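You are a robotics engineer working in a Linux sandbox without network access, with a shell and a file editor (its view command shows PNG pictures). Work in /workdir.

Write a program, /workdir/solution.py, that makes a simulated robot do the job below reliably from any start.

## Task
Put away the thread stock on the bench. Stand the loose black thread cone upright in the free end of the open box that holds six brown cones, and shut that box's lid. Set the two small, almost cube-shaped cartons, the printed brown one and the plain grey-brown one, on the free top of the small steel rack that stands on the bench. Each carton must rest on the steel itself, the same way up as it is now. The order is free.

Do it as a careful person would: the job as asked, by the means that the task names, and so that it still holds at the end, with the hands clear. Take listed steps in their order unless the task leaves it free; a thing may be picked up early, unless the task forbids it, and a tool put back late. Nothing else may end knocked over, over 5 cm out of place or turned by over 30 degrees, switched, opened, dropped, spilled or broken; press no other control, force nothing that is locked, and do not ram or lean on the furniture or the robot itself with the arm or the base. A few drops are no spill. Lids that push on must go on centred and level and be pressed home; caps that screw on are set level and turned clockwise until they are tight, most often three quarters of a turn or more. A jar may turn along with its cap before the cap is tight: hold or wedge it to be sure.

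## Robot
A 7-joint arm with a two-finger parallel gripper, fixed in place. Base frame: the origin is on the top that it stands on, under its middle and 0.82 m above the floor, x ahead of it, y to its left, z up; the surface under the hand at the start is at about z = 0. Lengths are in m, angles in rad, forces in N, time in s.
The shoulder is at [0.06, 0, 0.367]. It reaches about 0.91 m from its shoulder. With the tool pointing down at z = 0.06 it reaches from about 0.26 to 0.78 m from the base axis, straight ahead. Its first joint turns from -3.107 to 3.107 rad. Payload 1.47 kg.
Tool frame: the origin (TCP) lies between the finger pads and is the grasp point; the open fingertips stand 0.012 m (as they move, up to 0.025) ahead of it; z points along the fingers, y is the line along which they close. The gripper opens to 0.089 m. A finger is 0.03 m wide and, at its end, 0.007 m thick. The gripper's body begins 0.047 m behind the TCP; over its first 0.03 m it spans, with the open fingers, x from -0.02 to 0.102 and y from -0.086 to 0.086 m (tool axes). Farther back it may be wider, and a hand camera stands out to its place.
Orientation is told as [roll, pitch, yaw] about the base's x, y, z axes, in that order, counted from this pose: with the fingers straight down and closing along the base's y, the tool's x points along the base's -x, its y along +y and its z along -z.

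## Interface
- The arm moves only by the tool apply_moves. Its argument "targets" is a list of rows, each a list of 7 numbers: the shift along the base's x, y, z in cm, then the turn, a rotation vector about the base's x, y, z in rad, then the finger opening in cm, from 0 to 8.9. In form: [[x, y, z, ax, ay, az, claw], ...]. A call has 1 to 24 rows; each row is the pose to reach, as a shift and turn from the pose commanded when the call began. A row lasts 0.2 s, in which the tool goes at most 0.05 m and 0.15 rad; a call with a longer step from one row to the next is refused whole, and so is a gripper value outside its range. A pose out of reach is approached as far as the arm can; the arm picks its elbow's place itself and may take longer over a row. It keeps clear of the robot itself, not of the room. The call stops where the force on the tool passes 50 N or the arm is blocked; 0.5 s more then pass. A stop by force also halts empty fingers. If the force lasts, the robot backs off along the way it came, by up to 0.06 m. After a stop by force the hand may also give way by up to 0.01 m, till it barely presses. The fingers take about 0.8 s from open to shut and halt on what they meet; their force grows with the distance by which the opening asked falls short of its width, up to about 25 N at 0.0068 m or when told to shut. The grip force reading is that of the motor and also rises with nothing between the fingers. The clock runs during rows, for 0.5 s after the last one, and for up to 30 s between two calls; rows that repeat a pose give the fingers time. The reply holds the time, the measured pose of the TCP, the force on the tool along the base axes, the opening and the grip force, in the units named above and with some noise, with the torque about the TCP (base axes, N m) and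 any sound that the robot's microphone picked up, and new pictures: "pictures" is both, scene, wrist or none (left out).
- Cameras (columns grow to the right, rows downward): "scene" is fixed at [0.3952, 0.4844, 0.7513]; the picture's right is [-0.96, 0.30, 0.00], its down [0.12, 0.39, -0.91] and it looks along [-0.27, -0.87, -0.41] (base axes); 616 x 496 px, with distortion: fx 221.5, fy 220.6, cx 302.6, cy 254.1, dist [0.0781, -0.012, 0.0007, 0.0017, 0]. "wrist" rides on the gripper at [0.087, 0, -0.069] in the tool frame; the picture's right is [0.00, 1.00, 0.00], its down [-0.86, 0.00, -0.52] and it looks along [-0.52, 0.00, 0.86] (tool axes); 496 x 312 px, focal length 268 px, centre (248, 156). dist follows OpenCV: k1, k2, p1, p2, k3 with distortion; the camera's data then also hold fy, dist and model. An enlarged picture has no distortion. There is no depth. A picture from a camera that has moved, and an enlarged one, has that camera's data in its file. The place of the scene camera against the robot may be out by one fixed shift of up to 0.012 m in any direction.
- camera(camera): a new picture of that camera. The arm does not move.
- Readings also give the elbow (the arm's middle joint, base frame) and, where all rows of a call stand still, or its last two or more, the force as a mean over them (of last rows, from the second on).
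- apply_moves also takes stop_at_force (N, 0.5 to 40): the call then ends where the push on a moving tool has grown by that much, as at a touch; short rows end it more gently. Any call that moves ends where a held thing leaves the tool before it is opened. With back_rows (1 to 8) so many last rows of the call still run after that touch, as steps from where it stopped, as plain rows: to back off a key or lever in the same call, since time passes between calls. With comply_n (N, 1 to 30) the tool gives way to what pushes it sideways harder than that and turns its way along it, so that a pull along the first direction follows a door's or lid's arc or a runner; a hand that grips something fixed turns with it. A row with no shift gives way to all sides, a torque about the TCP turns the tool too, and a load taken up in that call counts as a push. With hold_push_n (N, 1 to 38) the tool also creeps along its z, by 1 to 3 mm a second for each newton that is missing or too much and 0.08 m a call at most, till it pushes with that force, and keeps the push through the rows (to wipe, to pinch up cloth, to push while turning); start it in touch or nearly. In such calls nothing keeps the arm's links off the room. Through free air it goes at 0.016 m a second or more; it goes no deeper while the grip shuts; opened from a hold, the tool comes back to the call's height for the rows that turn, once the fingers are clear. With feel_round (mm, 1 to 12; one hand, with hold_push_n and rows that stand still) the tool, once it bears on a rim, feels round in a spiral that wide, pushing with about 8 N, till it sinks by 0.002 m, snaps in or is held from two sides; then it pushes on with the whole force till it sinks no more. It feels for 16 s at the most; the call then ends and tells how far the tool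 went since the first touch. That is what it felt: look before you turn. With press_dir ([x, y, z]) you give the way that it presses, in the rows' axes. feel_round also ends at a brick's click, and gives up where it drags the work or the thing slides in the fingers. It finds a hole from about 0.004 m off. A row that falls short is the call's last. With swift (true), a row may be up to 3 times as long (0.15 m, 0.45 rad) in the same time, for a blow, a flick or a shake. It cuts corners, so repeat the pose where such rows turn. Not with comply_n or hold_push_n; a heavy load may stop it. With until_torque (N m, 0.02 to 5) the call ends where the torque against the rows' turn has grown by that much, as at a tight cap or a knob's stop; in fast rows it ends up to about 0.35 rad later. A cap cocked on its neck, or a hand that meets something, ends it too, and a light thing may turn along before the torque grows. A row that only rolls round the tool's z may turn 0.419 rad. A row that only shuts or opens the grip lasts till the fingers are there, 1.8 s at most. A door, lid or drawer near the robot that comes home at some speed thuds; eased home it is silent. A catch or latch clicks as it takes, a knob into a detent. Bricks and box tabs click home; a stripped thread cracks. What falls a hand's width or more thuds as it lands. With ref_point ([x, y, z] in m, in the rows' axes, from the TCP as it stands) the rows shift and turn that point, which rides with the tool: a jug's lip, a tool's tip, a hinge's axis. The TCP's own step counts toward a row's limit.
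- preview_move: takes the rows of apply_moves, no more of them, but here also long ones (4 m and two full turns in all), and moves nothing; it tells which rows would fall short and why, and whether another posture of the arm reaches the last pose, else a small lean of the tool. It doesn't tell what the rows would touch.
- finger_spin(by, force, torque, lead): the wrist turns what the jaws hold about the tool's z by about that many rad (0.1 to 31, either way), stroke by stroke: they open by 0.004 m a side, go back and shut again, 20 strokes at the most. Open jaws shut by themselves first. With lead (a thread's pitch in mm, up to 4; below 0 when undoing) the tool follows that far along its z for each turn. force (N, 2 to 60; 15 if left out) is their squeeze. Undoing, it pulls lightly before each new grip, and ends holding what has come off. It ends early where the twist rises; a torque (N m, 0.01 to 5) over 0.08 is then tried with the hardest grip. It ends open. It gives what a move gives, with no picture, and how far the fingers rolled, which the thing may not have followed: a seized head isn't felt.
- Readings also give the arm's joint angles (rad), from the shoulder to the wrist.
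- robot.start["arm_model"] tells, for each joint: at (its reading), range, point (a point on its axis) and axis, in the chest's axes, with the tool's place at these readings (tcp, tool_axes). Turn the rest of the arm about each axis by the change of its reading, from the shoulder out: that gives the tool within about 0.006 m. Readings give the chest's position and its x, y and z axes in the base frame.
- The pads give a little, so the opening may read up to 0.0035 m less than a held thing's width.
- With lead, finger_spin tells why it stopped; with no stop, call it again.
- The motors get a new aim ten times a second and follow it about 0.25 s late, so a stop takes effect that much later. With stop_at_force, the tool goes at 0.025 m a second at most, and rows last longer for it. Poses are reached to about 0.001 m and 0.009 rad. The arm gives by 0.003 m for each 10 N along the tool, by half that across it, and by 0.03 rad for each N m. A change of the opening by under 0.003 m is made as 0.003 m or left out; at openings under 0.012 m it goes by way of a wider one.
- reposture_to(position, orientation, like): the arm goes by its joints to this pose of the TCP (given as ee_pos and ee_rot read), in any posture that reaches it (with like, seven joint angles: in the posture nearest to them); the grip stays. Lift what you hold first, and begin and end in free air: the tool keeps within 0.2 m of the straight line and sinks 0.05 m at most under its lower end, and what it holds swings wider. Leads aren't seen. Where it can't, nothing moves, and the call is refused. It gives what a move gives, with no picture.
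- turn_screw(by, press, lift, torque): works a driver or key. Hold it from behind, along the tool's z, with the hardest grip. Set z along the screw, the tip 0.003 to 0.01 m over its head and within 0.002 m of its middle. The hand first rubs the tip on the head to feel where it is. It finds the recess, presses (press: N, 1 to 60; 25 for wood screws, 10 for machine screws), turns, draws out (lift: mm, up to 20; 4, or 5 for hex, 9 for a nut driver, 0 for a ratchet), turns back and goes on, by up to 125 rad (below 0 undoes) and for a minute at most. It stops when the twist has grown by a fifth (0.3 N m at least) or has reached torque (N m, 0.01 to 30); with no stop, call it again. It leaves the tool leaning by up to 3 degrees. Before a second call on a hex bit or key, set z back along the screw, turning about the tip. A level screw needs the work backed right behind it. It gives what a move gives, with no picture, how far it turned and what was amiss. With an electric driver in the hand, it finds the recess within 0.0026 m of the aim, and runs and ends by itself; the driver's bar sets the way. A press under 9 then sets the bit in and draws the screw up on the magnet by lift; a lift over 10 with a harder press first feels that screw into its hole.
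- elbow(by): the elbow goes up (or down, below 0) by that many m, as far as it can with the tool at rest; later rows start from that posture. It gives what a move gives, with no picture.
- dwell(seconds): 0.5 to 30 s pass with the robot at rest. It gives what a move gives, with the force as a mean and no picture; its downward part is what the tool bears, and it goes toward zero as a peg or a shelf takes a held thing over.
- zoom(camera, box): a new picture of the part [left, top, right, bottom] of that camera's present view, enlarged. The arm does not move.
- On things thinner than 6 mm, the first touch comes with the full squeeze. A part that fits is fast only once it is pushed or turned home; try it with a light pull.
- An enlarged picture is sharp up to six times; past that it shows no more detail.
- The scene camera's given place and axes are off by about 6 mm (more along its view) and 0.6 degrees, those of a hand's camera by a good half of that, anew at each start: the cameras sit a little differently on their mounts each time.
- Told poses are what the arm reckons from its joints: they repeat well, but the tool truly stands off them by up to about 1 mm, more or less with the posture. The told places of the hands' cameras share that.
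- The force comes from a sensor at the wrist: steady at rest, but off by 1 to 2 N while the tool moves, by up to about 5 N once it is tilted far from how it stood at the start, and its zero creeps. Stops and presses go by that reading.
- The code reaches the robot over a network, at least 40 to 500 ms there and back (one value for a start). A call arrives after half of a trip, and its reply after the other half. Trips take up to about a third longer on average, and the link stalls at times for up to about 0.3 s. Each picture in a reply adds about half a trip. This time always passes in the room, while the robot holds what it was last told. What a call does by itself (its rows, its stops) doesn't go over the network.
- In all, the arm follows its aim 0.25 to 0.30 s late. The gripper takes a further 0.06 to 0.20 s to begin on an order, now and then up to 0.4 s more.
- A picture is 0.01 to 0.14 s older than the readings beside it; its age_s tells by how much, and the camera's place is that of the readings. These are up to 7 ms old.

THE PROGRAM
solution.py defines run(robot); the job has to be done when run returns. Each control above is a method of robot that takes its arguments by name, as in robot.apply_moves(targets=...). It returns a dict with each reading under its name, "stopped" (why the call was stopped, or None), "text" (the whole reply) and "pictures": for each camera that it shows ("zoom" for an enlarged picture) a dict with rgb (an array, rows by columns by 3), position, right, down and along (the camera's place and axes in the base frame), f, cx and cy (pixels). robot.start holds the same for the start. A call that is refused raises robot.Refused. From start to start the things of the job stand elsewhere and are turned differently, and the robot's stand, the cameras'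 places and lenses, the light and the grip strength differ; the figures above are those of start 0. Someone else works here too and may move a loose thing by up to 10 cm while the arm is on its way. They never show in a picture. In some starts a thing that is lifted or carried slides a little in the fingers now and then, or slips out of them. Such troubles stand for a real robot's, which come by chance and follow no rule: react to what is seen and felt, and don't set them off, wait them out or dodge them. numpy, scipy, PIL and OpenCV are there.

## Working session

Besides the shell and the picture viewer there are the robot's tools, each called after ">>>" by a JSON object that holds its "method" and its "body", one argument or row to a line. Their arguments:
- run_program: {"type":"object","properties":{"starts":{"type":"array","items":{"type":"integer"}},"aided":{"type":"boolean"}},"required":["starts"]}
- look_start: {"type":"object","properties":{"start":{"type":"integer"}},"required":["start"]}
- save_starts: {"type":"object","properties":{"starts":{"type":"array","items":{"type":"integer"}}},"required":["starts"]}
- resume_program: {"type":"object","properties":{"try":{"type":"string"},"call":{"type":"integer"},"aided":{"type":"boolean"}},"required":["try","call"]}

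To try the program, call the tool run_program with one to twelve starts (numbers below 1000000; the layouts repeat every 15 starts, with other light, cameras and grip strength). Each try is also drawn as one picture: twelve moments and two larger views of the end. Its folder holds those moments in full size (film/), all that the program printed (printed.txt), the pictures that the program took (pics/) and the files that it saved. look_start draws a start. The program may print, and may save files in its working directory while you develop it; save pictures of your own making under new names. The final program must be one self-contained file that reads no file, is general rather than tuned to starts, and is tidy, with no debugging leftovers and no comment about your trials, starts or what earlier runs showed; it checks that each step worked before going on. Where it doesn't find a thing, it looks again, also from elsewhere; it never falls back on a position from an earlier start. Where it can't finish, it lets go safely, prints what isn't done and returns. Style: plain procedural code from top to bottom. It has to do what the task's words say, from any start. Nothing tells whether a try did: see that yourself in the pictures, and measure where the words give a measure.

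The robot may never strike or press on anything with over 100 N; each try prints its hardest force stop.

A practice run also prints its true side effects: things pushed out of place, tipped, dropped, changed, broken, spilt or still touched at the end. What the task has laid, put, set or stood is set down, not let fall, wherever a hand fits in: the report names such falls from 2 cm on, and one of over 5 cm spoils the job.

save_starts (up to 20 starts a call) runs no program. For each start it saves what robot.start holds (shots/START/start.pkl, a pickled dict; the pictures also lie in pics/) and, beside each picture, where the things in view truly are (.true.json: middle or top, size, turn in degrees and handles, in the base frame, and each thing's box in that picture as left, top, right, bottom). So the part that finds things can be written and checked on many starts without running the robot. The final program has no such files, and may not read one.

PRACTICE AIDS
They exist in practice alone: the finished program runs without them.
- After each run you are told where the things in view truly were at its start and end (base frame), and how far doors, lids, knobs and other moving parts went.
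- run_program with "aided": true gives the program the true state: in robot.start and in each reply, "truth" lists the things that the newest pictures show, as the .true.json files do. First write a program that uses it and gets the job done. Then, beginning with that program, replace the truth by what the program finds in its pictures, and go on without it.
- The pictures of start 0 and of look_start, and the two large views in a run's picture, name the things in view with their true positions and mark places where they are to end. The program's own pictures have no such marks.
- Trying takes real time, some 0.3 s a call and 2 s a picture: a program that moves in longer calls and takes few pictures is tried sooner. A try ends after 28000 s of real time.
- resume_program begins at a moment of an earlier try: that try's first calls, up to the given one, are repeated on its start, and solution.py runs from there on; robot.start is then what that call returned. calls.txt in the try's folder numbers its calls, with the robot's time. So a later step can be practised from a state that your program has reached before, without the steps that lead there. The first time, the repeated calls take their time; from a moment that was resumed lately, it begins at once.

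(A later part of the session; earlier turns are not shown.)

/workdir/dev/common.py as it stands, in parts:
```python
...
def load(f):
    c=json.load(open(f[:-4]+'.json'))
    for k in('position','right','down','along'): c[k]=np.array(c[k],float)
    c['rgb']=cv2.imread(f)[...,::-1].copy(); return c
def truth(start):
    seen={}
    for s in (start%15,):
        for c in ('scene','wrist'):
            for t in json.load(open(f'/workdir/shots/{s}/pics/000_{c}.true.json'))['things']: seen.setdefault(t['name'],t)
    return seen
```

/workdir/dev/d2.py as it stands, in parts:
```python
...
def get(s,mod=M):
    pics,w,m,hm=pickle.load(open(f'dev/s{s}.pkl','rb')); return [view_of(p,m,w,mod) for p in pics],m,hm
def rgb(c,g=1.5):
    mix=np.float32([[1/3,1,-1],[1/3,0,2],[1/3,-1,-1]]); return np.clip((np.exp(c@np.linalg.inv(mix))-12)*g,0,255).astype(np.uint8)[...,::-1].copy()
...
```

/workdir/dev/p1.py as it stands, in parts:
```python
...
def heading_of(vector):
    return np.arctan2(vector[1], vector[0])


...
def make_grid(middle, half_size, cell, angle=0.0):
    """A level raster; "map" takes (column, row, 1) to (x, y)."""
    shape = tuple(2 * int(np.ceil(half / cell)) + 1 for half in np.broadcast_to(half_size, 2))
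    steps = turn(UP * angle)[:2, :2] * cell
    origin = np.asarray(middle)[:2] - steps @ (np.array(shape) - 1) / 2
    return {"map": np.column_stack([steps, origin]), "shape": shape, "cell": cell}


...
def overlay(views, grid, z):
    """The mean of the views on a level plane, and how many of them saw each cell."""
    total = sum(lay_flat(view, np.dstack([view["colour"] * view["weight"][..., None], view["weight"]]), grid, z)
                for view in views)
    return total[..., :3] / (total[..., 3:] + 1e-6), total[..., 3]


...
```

```bash
cd /workdir; cat dev/motion.py; cat dev/t1.py; cat dev/t2.py; cat dev/common.py dev/d1.py dev/d2.py dev/d5.py
```

```text
import numpy as np
import cv2
from scipy.spatial.transform import Rotation

SHOULDER = np.array([0.06, 0.0])
FLIP = np.diag([1.0, -1.0, -1.0])
UP = np.array([0.0, 0.0, 1.0])
OPEN = 0.089
state = {}


def wrap(angle):
    return (angle + np.pi) % (2 * np.pi) - np.pi


def turn(vector):
    return Rotation.from_rotvec(vector).as_matrix()


def flat(angle):
    return np.array([np.cos(angle), np.sin(angle), 0.0])


def bearing(point):
    return np.arctan2(point[1] - SHOULDER[1], point[0] - SHOULDER[0])


def radius(point):
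    return np.hypot(point[0] - SHOULDER[0], point[1] - SHOULDER[1])


def hand_axes(heading, lean=0.0):
    return turn(UP * heading) @ turn([0.0, lean, 0.0]) @ FLIP


def note(reply):
    if "ee_pos" in reply:
        state["reading"] = reply
        state["pos"] = np.array(reply["ee_pos"], float)
        state["axes"] = Rotation.from_euler("xyz", reply["ee_rot"]).as_matrix() @ np.diag([-1.0, 1.0, -1.0])
    if "truth" in reply:
        for t in reply["truth"]:
            state.setdefault("truth", {})[t["name"]] = t
    return reply


def polar(pos, axes, roll_near=0.0):
    b = bearing(pos)
    local = turn(-UP * b) @ axes @ FLIP
    side = np.cross(UP, local[:, 2])
    tilt = side * np.arctan2(np.linalg.norm(side), local[2, 2]) / max(np.linalg.norm(side), 1e-9)
    rest = turn(-tilt) @ local
    roll = roll_near + wrap(np.arctan2(rest[1, 0], rest[0, 0]) - roll_near)
    return np.array([radius(pos), b, pos[2], tilt[0], tilt[1], roll])


def unpolar(q):
    pos = np.append(SHOULDER, q[2]) + q[0] * flat(q[1])
    return pos, turn(UP * q[1]) @ turn([q[3], q[4], 0.0]) @ turn(UP * q[5]) @ FLIP


def arc(pos, axes, n=40):
    a = polar(state["pos"], state["axes"], -state["reading"]["joint angles"][6])
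    b = polar(pos, axes)
    return [unpolar(a + (b - a) * s) for s in np.linspace(0, 1, n + 1)[1:]]


def pace(path, speed, spin=0.6):
    pts = np.array([state["pos"]] + [p for p, _ in path])
    rots = Rotation.from_matrix([state["axes"]] + [a for _, a in path])
    cost = np.maximum(np.linalg.norm(np.diff(pts, axis=0), axis=1) / speed, (rots[1:] * rots[:-1].inv()).magnitude() / spin) + 1e-6
    t = np.concatenate([[0], np.cumsum(cost)])
    n = int(np.ceil(t[-1] / 0.2)) + 2
    w = np.ones(n); w[0] = w[-1] = 0.35
    s = np.minimum(np.cumsum(w) / w.sum() * t[-1], t[-1])
    from scipy.spatial.transform import Slerp
    R = Slerp(t, rots)(s).as_matrix()
    P = np.stack([np.interp(s, t, pts[:, k]) for k in range(3)], 1)
    return list(zip(P, R))


def as_rows(poses, grip):
    return [[*((p - state["pos"]) * 100), *Rotation.from_matrix(a @ state["axes"].T).as_rotvec(), grip * 100] for p, a in poses]


def follow(robot, path, speed=0.2, picture=None, **kw):
    poses = pace(path, speed)
    for i in range(0, len(poses), 18):
        rows = [[float(v) for v in r] for r in as_rows(poses[i:i + 18], state["grip"])]
        extra = dict(kw)
        if picture and i + 18 >= len(poses):
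            extra["pictures"] = picture
            rows += rows[-1:]
        r = note(robot.apply_moves(targets=rows, **extra))
        if r["stopped"]:
            print("  stopped:", r["stopped"], r["force"], r["ee_pos"])
            break
    return r


def set_grip(robot, width, **kw):
    state["grip"] = width
    return note(robot.apply_moves(targets=[[0, 0, 0, 0, 0, 0, width * 100]] * 2, **kw))

def run(robot):
    import sys; sys.stdout = open("log.txt", "w")
    note(robot.start); set_grip(robot, 0.0)
    b0 = bearing(state["pos"])
    lo, hi = max(b0 - 1.25, -2.1), min(b0 + 1.25, 1.75)
    n = int(np.ceil((hi - lo) / 0.3)) + 1
    for r_, z, roll, bs in ((0.42, 0.55, -1.57, np.linspace(lo, hi, n)), (0.28, 0.55, 1.57, np.linspace(hi, lo, n))):
        for i, b in enumerate(bs):
            pos = np.append(SHOULDER, z) + r_ * flat(b)
            r = follow(robot, arc(pos, hand_axes(b + roll, -0.4)), picture="wrist")
            print(np.round(pos - state["pos"], 4), r["joint angles"], r["elbow"], r["stopped"], r["t"])
            if i % 4 == 0:
                r = note(robot.elbow(by=0.3)); print("   elbow", r["joint angles"], r["elbow"], r["stopped"], r["t"], r["text"].split("\n")[-1])
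    sys.stdout.flush()

def T(name):
    return state["T"][name]

def upd(r):
    for t in r.get("truth", []):
        z = (t.get("centre") or t.get("top"))[2]
        if t["name"] == "thread cone" and z > 0.3 and not state.get("held"): continue
        if t["name"] == "lid" and t["pivot"][2] > 0.12: continue
        state.setdefault("T", {})[t["name"]] = t

def line(robot, pos, axes=None, **kw):
    return follow(robot, [(np.array(pos, float), state["axes"] if axes is None else axes)], **kw)

def show(tag, r):
    upd(r)
    print(tag, r["ee_pos"], r["ee_rot"], "F", r["force"], r.get("mean force"), "w", r["grip_width"], r["grip_force"], r["joint angles"], r["stopped"], {k: v for k, v in r.items() if "sound" in k or "hear" in k})

def run(robot):
    note(robot.start); state["grip"] = OPEN; upd(robot.start)
    c = np.array(T("thread cone")["centre"]); lid = T("lid")
    ax = np.array(lid["axis"]); front = np.cross(UP, ax); piv = np.array(lid["pivot"])
    state["grip"] = 0.07
    A = hand_axes(np.arctan2(front[1], front[0]), 0.2)
    g = np.array([c[0], c[1], 0.068])
    show("hover", follow(robot, arc(g + UP * 0.15, A), picture="wrist"))
    show("hover", line(robot, g + UP * 0.06, picture="wrist"))
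    show("down", line(robot, g, speed=0.08, picture="wrist"))
    show("grip", set_grip(robot, 0.02, pictures="wrist"))
    show("up", line(robot, g + UP * 0.13, speed=0.1, picture="wrist"))
    print(T("thread cone"))
    s = piv + front * (0.053 + 0.01) - ax * 0.075; s[2] = 0.068 + 0.13
    show("over", line(robot, s, speed=0.15, picture="wrist"))
    s[2] = 0.09
    show("in", line(robot, s, speed=0.08, picture="wrist"))
    s[2] = 0.06
    r = line(robot, s, speed=0.02, stop_at_force=3, picture="wrist"); show("set", r); print(r["text"])
    robot.zoom(camera="scene", box=[170, 250, 300, 380])
    show("open", set_grip(robot, 0.055, pictures="wrist"))
    s[2] = 0.26
    show("out", line(robot, s, speed=0.1, picture="wrist"))
    print(T("thread cone"))
    set_grip(robot, 0.0)
    A = hand_axes(np.arctan2(front[1], front[0]), 0.0)
    def at(deg, rad=0.085, off=0.008):
        a = np.radians(deg)
        return piv + (front * np.cos(a) + UP * np.sin(a)) * rad + (-front * np.sin(a) + UP * np.cos(a)) * off + UP * 0.025
    p = at(105) - front * 0.035
    show("behind", line(robot, [p[0], p[1], 0.26], A, picture="wrist"))
    show("behind", line(robot, p, A, speed=0.08, picture="both"))
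    for d in range(105, -1, -7):
        r = line(robot, at(d, off=0.008) - front * 0.012 * np.sin(np.radians(d)), A, speed=0.05, picture="wrist"); show(f"lid {d}", r); print("   ", T("lid")["now"], r["text"].split("\n")[-1])
    r = line(robot, state["pos"] - UP * 0.02, A, speed=0.02, stop_at_force=15, picture="wrist"); show("press", r); print(r["text"], T("lid"))
    robot.zoom(camera="scene", box=[170, 250, 300, 380])
    show("up", line(robot, state["pos"] + UP * 0.15, A, picture="wrist")); print(T("lid"))
    rack = np.array(T("bench rack shelf")["top"])
    for name, w, h, off, dy in (("Sitarvik thread box", 0.075, 0.1, 90, -0.035), ("grey thread box", 0.08, 0.085, 0, 0.08)):
        t = T(name); c = np.array(t["centre"]); hd = np.radians(t["yaw"] + off)
        if abs(wrap(hd - bearing(c))) > np.pi / 2: hd += np.pi
        A = hand_axes(hd); g = np.array([c[0], c[1], h - 0.025])
        state["grip"] = OPEN
        line(robot, [*state["pos"][:2], 0.45])
        show("hi", follow(robot, arc(np.array([c[0], c[1], 0.45]), A), picture="wrist"))
        show("hover", line(robot, g + UP * 0.15, picture="wrist"))
        show("hover", line(robot, g + UP * 0.06, picture="wrist"))
        show("down", line(robot, g, speed=0.05, stop_at_force=6, picture="wrist"))
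        show("grip", set_grip(robot, w - 0.004, pictures="wrist"))
        show("up", line(robot, g + UP * 0.31, speed=0.1, picture="wrist")); print(T(name))
        s = rack + front * dy + UP * (h - 0.025)
        A = hand_axes(np.arctan2(ax[1], ax[0]))
        show("over", follow(robot, arc(s + UP * 0.04, A), speed=0.12, picture="wrist"))
        r = line(robot, s - UP * 0.01, speed=0.02, stop_at_force=3, picture="wrist"); show("set", r)
        show("open", set_grip(robot, OPEN, pictures="wrist"))
        show("out", line(robot, s + UP * 0.12, speed=0.1, picture="wrist")); print(T(name))
import json,glob,cv2,numpy as np,os,sys
def load(f):
    c=json.load(open(f[:-4]+'.json'))
    for k in('position','right','down','along'): c[k]=np.array(c[k],float)
    c['rgb']=cv2.imread(f)[...,::-1].copy(); return c
def truth(start):
    seen={}
    for s in (start%15,):
        for c in ('scene','wrist'):
            for t in json.load(open(f'/workdir/shots/{s}/pics/000_{c}.true.json'))['things']: seen.setdefault(t['name'],t)
    return seen
import sys; sys.path.insert(0,'dev')
from common import *
import main as M, pickle, time
def tool_of(p):
    R=np.array([p['right'],p['down'],p['along']])   # rows
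    C=np.array([[0,1,0],[-0.8558,0,-0.5172],[-0.5172,0,0.8558]])
    A=R.T@C; return p['position']-A@np.array([0.087,0,-0.069]),A
def view_of(p,mount,w,mod=M):
    pos,A=tool_of(p)
    return mod.make_view(p,mount,[pos+mod.block_points(*b,1.0)@A.T for b in mod.finger_blocks(w)])
if __name__=='__main__':
  for run,s,w in [('004',0,.089)]+[('006',s,0.0) for s in (2,3,7,11,12,14)]:
    pics=[load(f) for f in sorted(glob.glob(f'runs/{run}_start{s}/pics/*wrist.png'))[1:]]
    t=time.time(); views=[view_of(p,np.zeros(6),w) for p in pics]; m=M.calibrate(views,np.zeros(6)); t1=time.time()
    hm=M.measure_heights(views); print(s,(m*1000).round(1),t1-t,time.time()-t1,hm['grid']['shape'])
    pickle.dump((pics,w,m,hm),open(f'dev/s{s}.pkl','wb'))
import sys; sys.path.insert(0,'dev')
from d1 import *
def get(s,mod=M):
    pics,w,m,hm=pickle.load(open(f'dev/s{s}.pkl','rb')); return [view_of(p,m,w,mod) for p in pics],m,hm
def rgb(c,g=1.5):
    mix=np.float32([[1/3,1,-1],[1/3,0,2],[1/3,-1,-1]]); return np.clip((np.exp(c@np.linalg.inv(mix))-12)*g,0,255).astype(np.uint8)[...,::-1].copy()
if __name__=='__main__':
    views,m,hm=get(0)
    g=M.make_grid([0,0.05],0.25,0.001); a=rgb(M.overlay(get(7)[0],g,0.1)[0])
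    for x in np.arange(-0.2,0.25,0.05): cv2.putText(a,f'{x:.2f}',(int(M.grid_cells(g,[x,0])[0]),12),0,.35,(0,255,255)); cv2.line(a,(int(M.grid_cells(g,[x,0])[0]),0),(int(M.grid_cells(g,[x,0])[0]),500),(0,255,255),1)
    for y in np.arange(-0.15,0.3,0.05): cv2.putText(a,f'{y:.2f}',(0,int(M.grid_cells(g,[0,y])[1])),0,.35,(0,255,255)); cv2.line(a,(0,int(M.grid_cells(g,[0,y])[1])),(500,int(M.grid_cells(g,[0,y])[1])),(0,255,255),1)
    P='runs/005_start0/pics/'
    o=[a]
    v=view_of(load(P+'053_wrist.png'),m,.089); o.append(rgb(M.overlay([v],M.make_grid([.163,-.221],.075,.0003,np.radians(131)),0.1)[0],2)[:501,:501])
    v=view_of(load(P+'069_wrist.png'),m,.089); o.append(rgb(M.overlay([v],M.make_grid([.04,-.22],.075,.0003,np.radians(90)),0.085)[0],2)[:501,:501])
    v=view_of(load(P+'005_wrist.png'),m,.07); o.append(rgb(M.overlay([v],M.make_grid([.55,-.12],.05,.0002),0.083)[0],2)[:501,:501])
    v=view_of(load(P+'017_wrist.png'),m,.055); o.append(rgb(M.overlay([v],M.make_grid([.48,-.27],.15,.0006),0.097)[0],2)[:501,:501])
    v=view_of(load(P+'045_wrist.png'),m,.0); o.append(rgb(M.overlay([v],M.make_grid([.48,-.27],.15,.0006),0.099)[0],2)[:501,:501])
    for k in o[1:]: cv2.drawMarker(k,(250,250),(0,255,0),cv2.MARKER_CROSS,8)
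    cv2.imwrite('v/a.png',np.vstack([np.hstack(o[:3]),np.hstack(o[3:])]))
import sys; sys.path.insert(0,'dev')
from d2 import *
np.set_printoptions(precision=3,suppress=True,linewidth=200)
out=[]
def err(f,p): return None if f is None else ((f['top'][:2]-p[:2])*1000).round(1)
for s in (0,2,3,7,11,12,14):
    views,m,hm=get(s); T=truth(s); t=time.time()
    sc={}; b=sc['box']=M.find_box(views); bench=M.bench_colour(views,hm); c=sc[M.CONE]=M.find_cone(views,b,bench)
    sc['other cones']=[p for p in M.find_other_cones(views,c) if not M.inside_box(b,p,0.015)]
    r=sc['rack']=M.find_rack(views,hm)
    lid=T['lid']; hp=M.hinge_of(b)
    print('==',s,'hinge',((hp-lid['pivot'])*1000).round(1),round(np.degrees(b['angle']),1),b['front'],b['free_way'],np.round(b['free_span'],3),round(np.degrees(b['lid']),1),'cone',err(c,T['thread cone']['centre']),round(c['score'],2),'rack',err(r,T['bench rack shelf']['top']),r['top'][2].round(4),round(np.degrees(r['angle']),1),r['open_way'])
    print('   ',[p.round(3).tolist() for p in sc['other cones']])
    for name,tn in zip(M.CARTONS,('Sitarvik thread box','grey thread box')):
        k=sc[name]=M.find_carton(views,hm,M.CARTONS[name],b,bench); print('   ',name,err(k,T[tn]['centre']),k and round(k['score'],2),k and M.mean_colour(views,k['top'],k['angle'],(0.08,0.045))-bench)
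    sc['clutter']=M.clutter_heights(sc,hm); F=M.obstacles(sc); print('    t',round(time.time()-t,1))
    im=cv2.applyColorMap(np.clip(F[0]/0.41*255,0,255).astype(np.uint8),cv2.COLORMAP_TURBO)[::-1]
    im=im[50:750,250:900] if s in(3,7) else im[250:950,250:900]
    out.append(cv2.resize(im,None,fx=.75,fy=.75))
out.append(out[0]*0)
cv2.imwrite('v/a.png',np.vstack([np.hstack(out[:4]),np.hstack(out[4:])]))
```

View /workdir/start0/pics/000_scene.png

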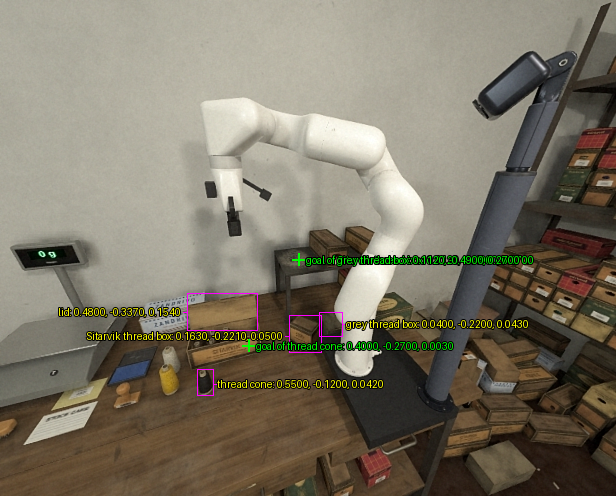

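```bash
cd /workdir; ls runs runs/005_start0 runs/006_start3 runs/006_start3/pics | head -150; cat dev/mont.py; python3 - <<'E'
import json
for s in (0,3,7):
    seen={}
    for c in ('scene','wrist'):
        for t in json.load(open(f'/workdir/shots/{s}/pics/000_{c}.true.json'))['things']:
            seen.setdefault(json.dumps({k:v for k,v in t.items() if k!='box'}),t)
    print(s)
    if s==0:
        for k in seen: print('  ',k[:260])
E
```

```text
runs:
002_start1
003_start0
004_start0
004_start3
004_start7
005_start0
006_start11
006_start12
006_start14
006_start2
006_start3
006_start7

runs/005_start0:
calls.txt
film
film.png
pics
printed.txt
solution.py

runs/006_start3:
calls.txt
film
film.png
log.txt
pics
printed.txt
solution.py

runs/006_start3/pics:
000_scene.json
000_scene.png
000_wrist.json
000_wrist.png
005_wrist.json
005_wrist.png
008_wrist.json
008_wrist.png
009_wrist.json
009_wrist.png
010_wrist.json
010_wrist.png
012_wrist.json
012_wrist.png
014_wrist.json
014_wrist.png
015_wrist.json
015_wrist.png
017_wrist.json
017_wrist.png
020_wrist.json
020_wrist.png
022_wrist.json
022_wrist.png
024_wrist.json
024_wrist.png
025_wrist.json
025_wrist.png
026_wrist.json
026_wrist.png
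029_wrist.json
029_wrist.png
030_wrist.json
030_wrist.png
032_wrist.json
032_wrist.png
import sys,glob,cv2,numpy as np,os
def mont(files,out,cols=4,scale=1.0):
    ims=[]
    for f in files:
        a=cv2.imread(f); 
        if scale!=1: a=cv2.resize(a,None,fx=scale,fy=scale,interpolation=cv2.INTER_AREA if scale<1 else cv2.INTER_CUBIC)
        cv2.putText(a,os.path.basename(f)[:-4],(5,18),0,0.55,(0,255,255),1); ims.append(a)
    h=max(i.shape[0] for i in ims); w=max(i.shape[1] for i in ims)
    rows=-(-len(ims)//cols); M=np.zeros((rows*h,cols*w,3),np.uint8)
    for k,a in enumerate(ims): M[k//cols*h:k//cols*h+a.shape[0],k%cols*w:k%cols*w+a.shape[1]]=a
    cv2.imwrite(out,M)
if __name__=='__main__':
    cols=int(sys.argv[1]); sc=float(sys.argv[2]); mont(sys.argv[3:],'v/m.png',cols,sc)
0
   {"name": "thread cone", "centre": [0.55, -0.12, 0.042], "size": [0.045, 0.045, 0.083], "yaw": 90.0, "tilt": 0, "foot_top_z": [0.0, 0.083]}
   {"name": "rack box 4", "top": [0.48, -0.27, 0.003], "size": [0.098, 0.252], "yaw": 90.0}
   {"name": "lid", "centre": [0.48, -0.337, 0.154], "handles": [[0.48, -0.35, 0.198]], "moves": "turns", "axis": [1.0, 0.0, 0.0], "pivot": [0.48, -0.323, 0.098], "now": 105.0, "shut_open": [0.0, 130.0]}
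   {"name": "Sitarvik thread box", "centre": [0.163, -0.221, 0.05], "size": [0.075, 0.11, 0.1], "yaw": 41.0, "tilt": 0, "foot_top_z": [0.0, 0.1]}
   {"name": "bench rack shelf", "top": [0.112, -0.49, 0.27], "size": [0.27, 0.194], "yaw": 90.0}
   {"name": "grey thread box", "centre": [0.04, -0.22, 0.043], "size": [0.11, 0.08, 0.085], "yaw": 90.0, "tilt": 0, "foot_top_z": [0.0, 0.085]}
3
7
```

```bash
cd /workdir; python3 dev/mont.py 4 1 runs/006_start2/pics/*wrist.png; cp v/m.png v/m1.png; python3 dev/mont.py 4 1 runs/005_start0/pics/0{04,05,08,10,17,45,50,51,53,66,67,69}_wrist.png
```

```text
(no output)
```

View /workdir/v/m1.png

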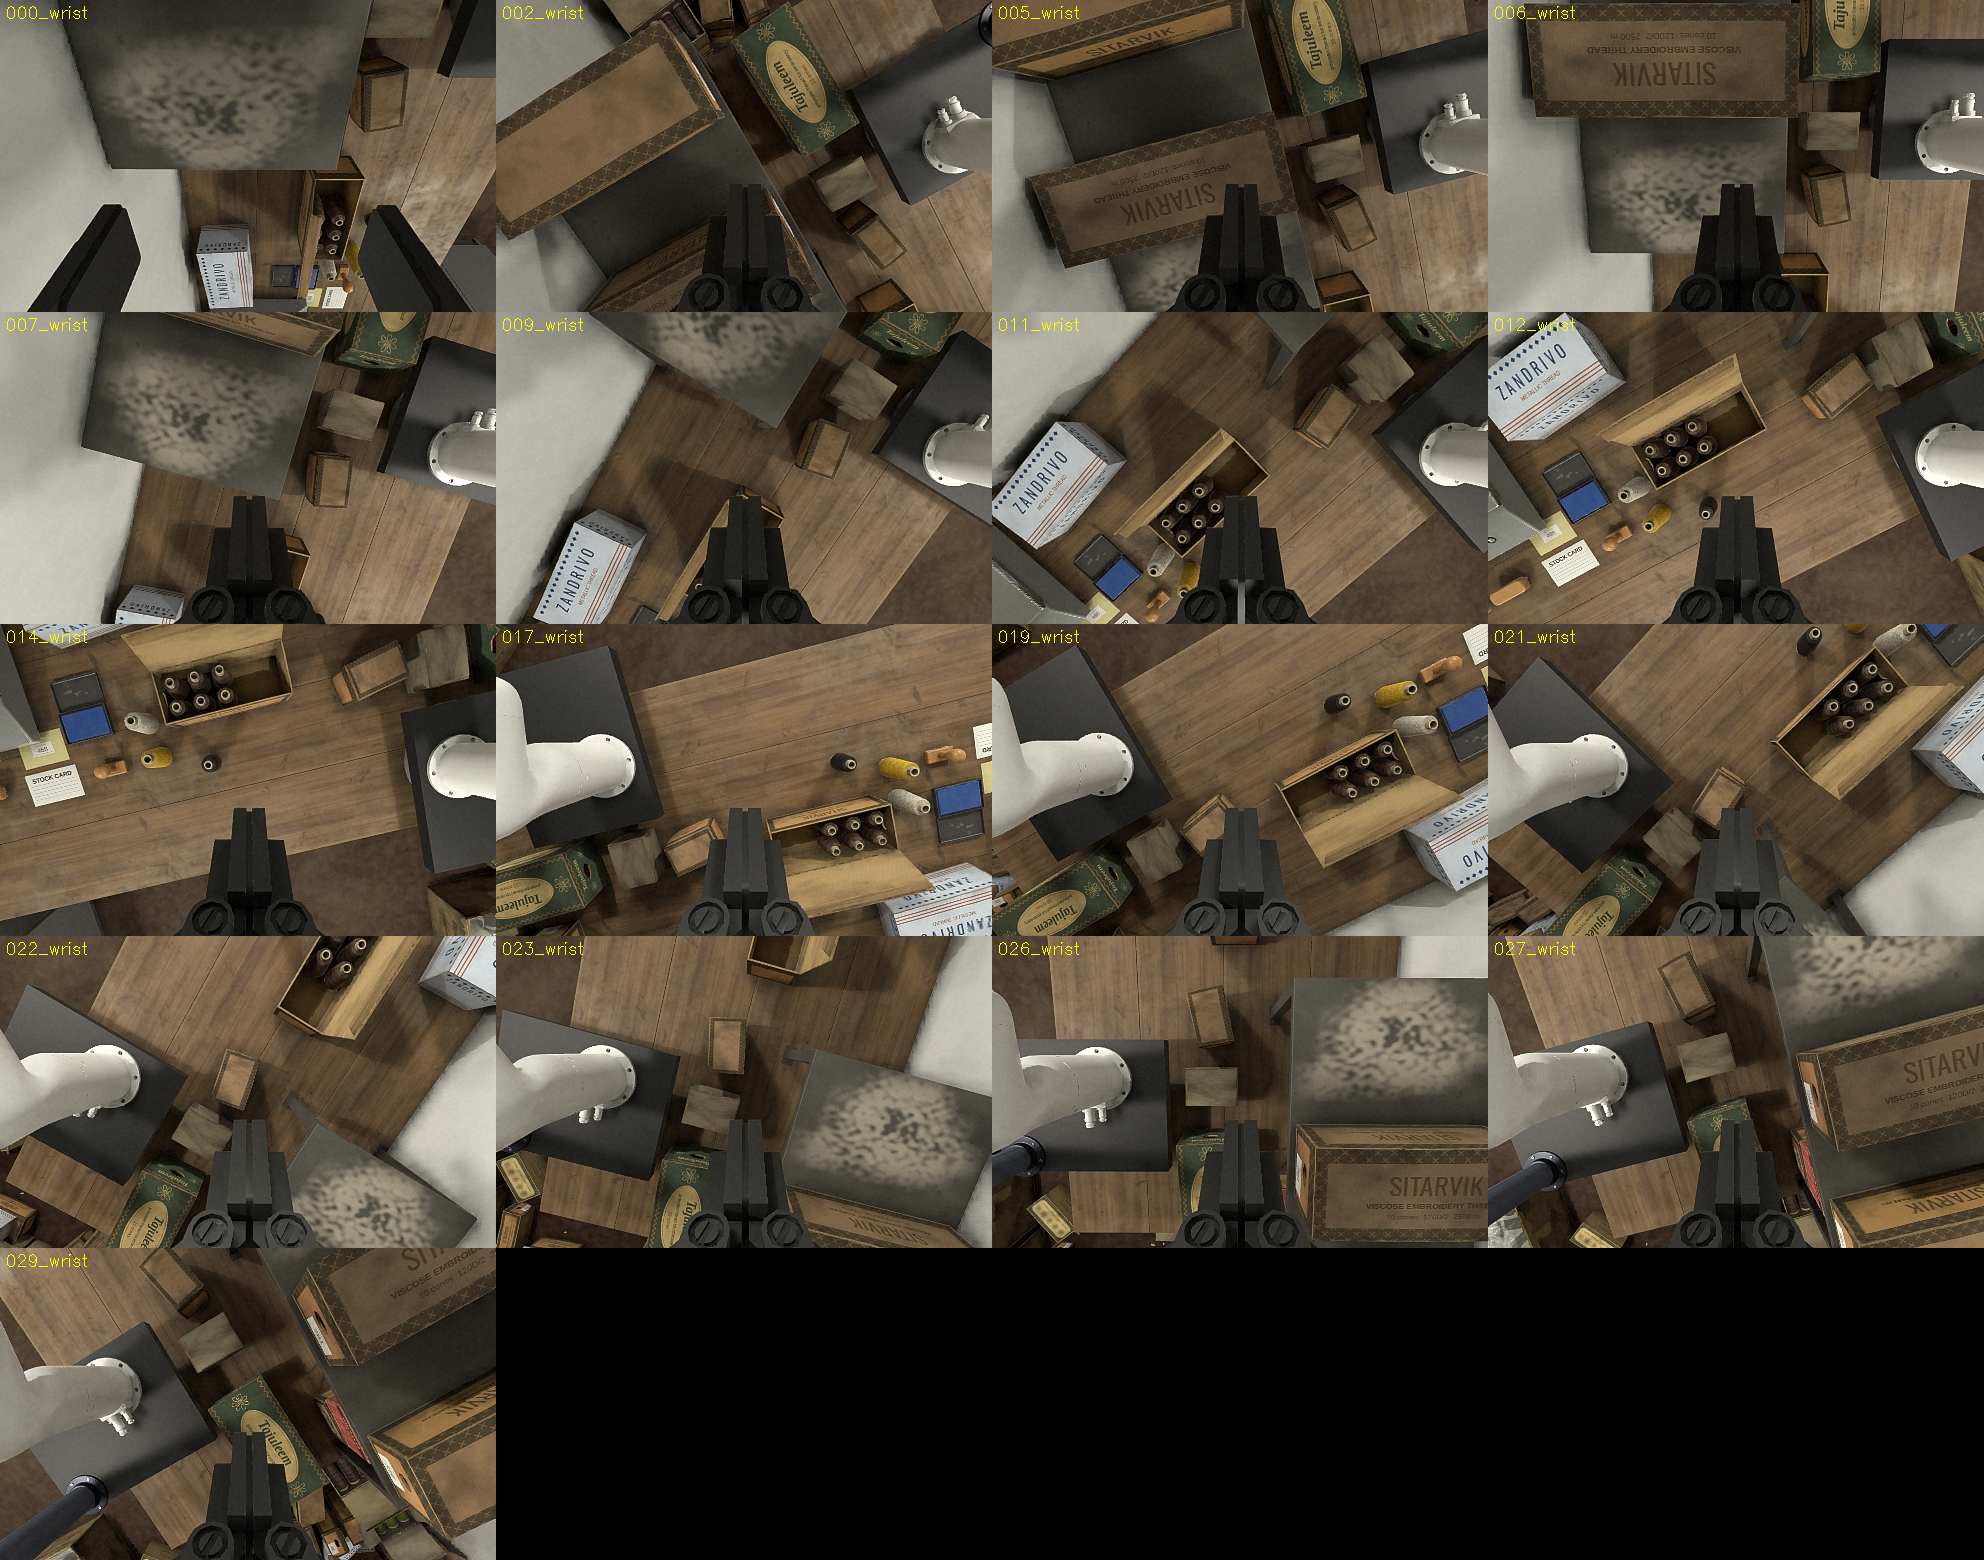

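View /workdir/v/m.png

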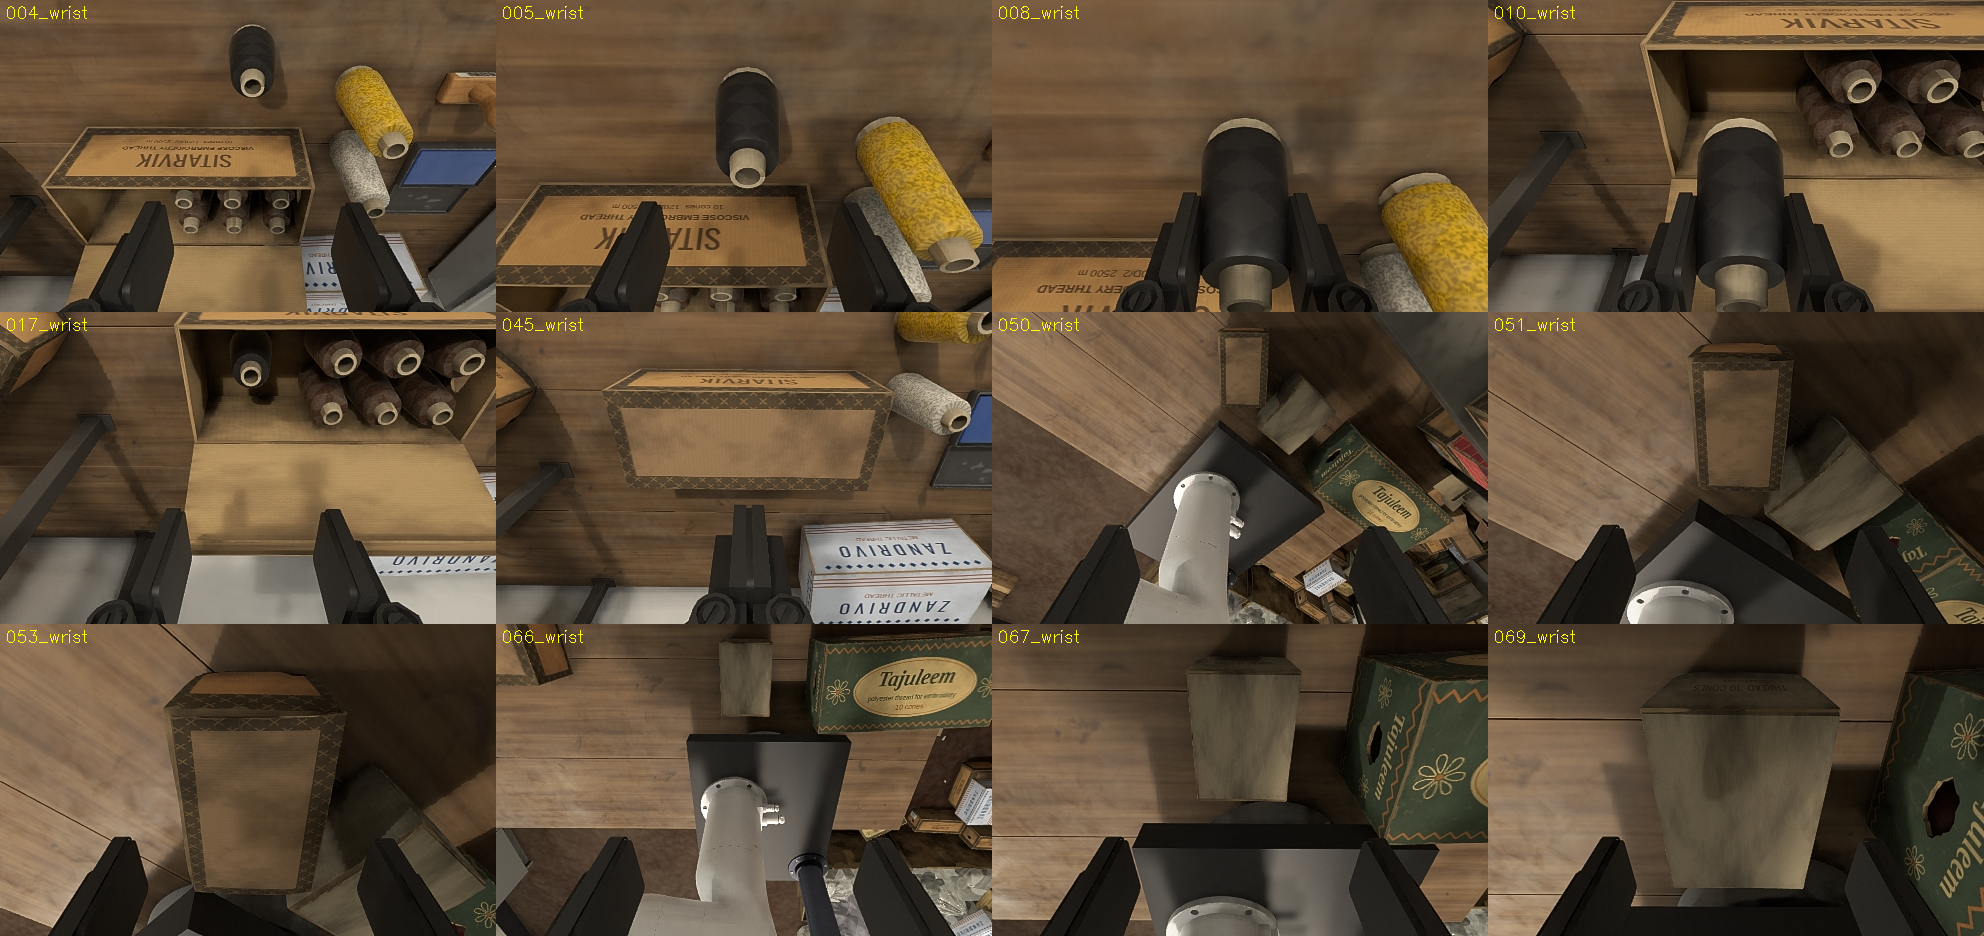

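```bash
cd /workdir; cat > dev/d6.py <<'E'
import sys; sys.path.insert(0,'dev')
from d2 import *
np.set_printoptions(precision=3,suppress=True,linewidth=200)
rows=[]
for s in (2,3,7):
    views,m,hm=get(s); T=truth(s); c=np.array(T['thread cone']['centre']); lid=T['lid']; ax=np.array(lid['axis']); fr=np.cross(M.UP,ax)
    mid=c+ax*0.06-fr*0.06
    o=[]
    for z in (0.083,0.095,0.105,0.11,0.115,0.125):
        g=M.make_grid(mid,0.11,0.0007,M.heading_of(ax)); a=rgb(M.overlay(views,g,z)[0]); cv2.putText(a,str(z),(3,14),0,.5,(0,255,255)); o.append(a)
    rows.append(np.hstack(o))
cv2.imwrite('v/a.png',np.vstack(rows))
E
python3 dev/d6.py
```

```text
(no output)
```

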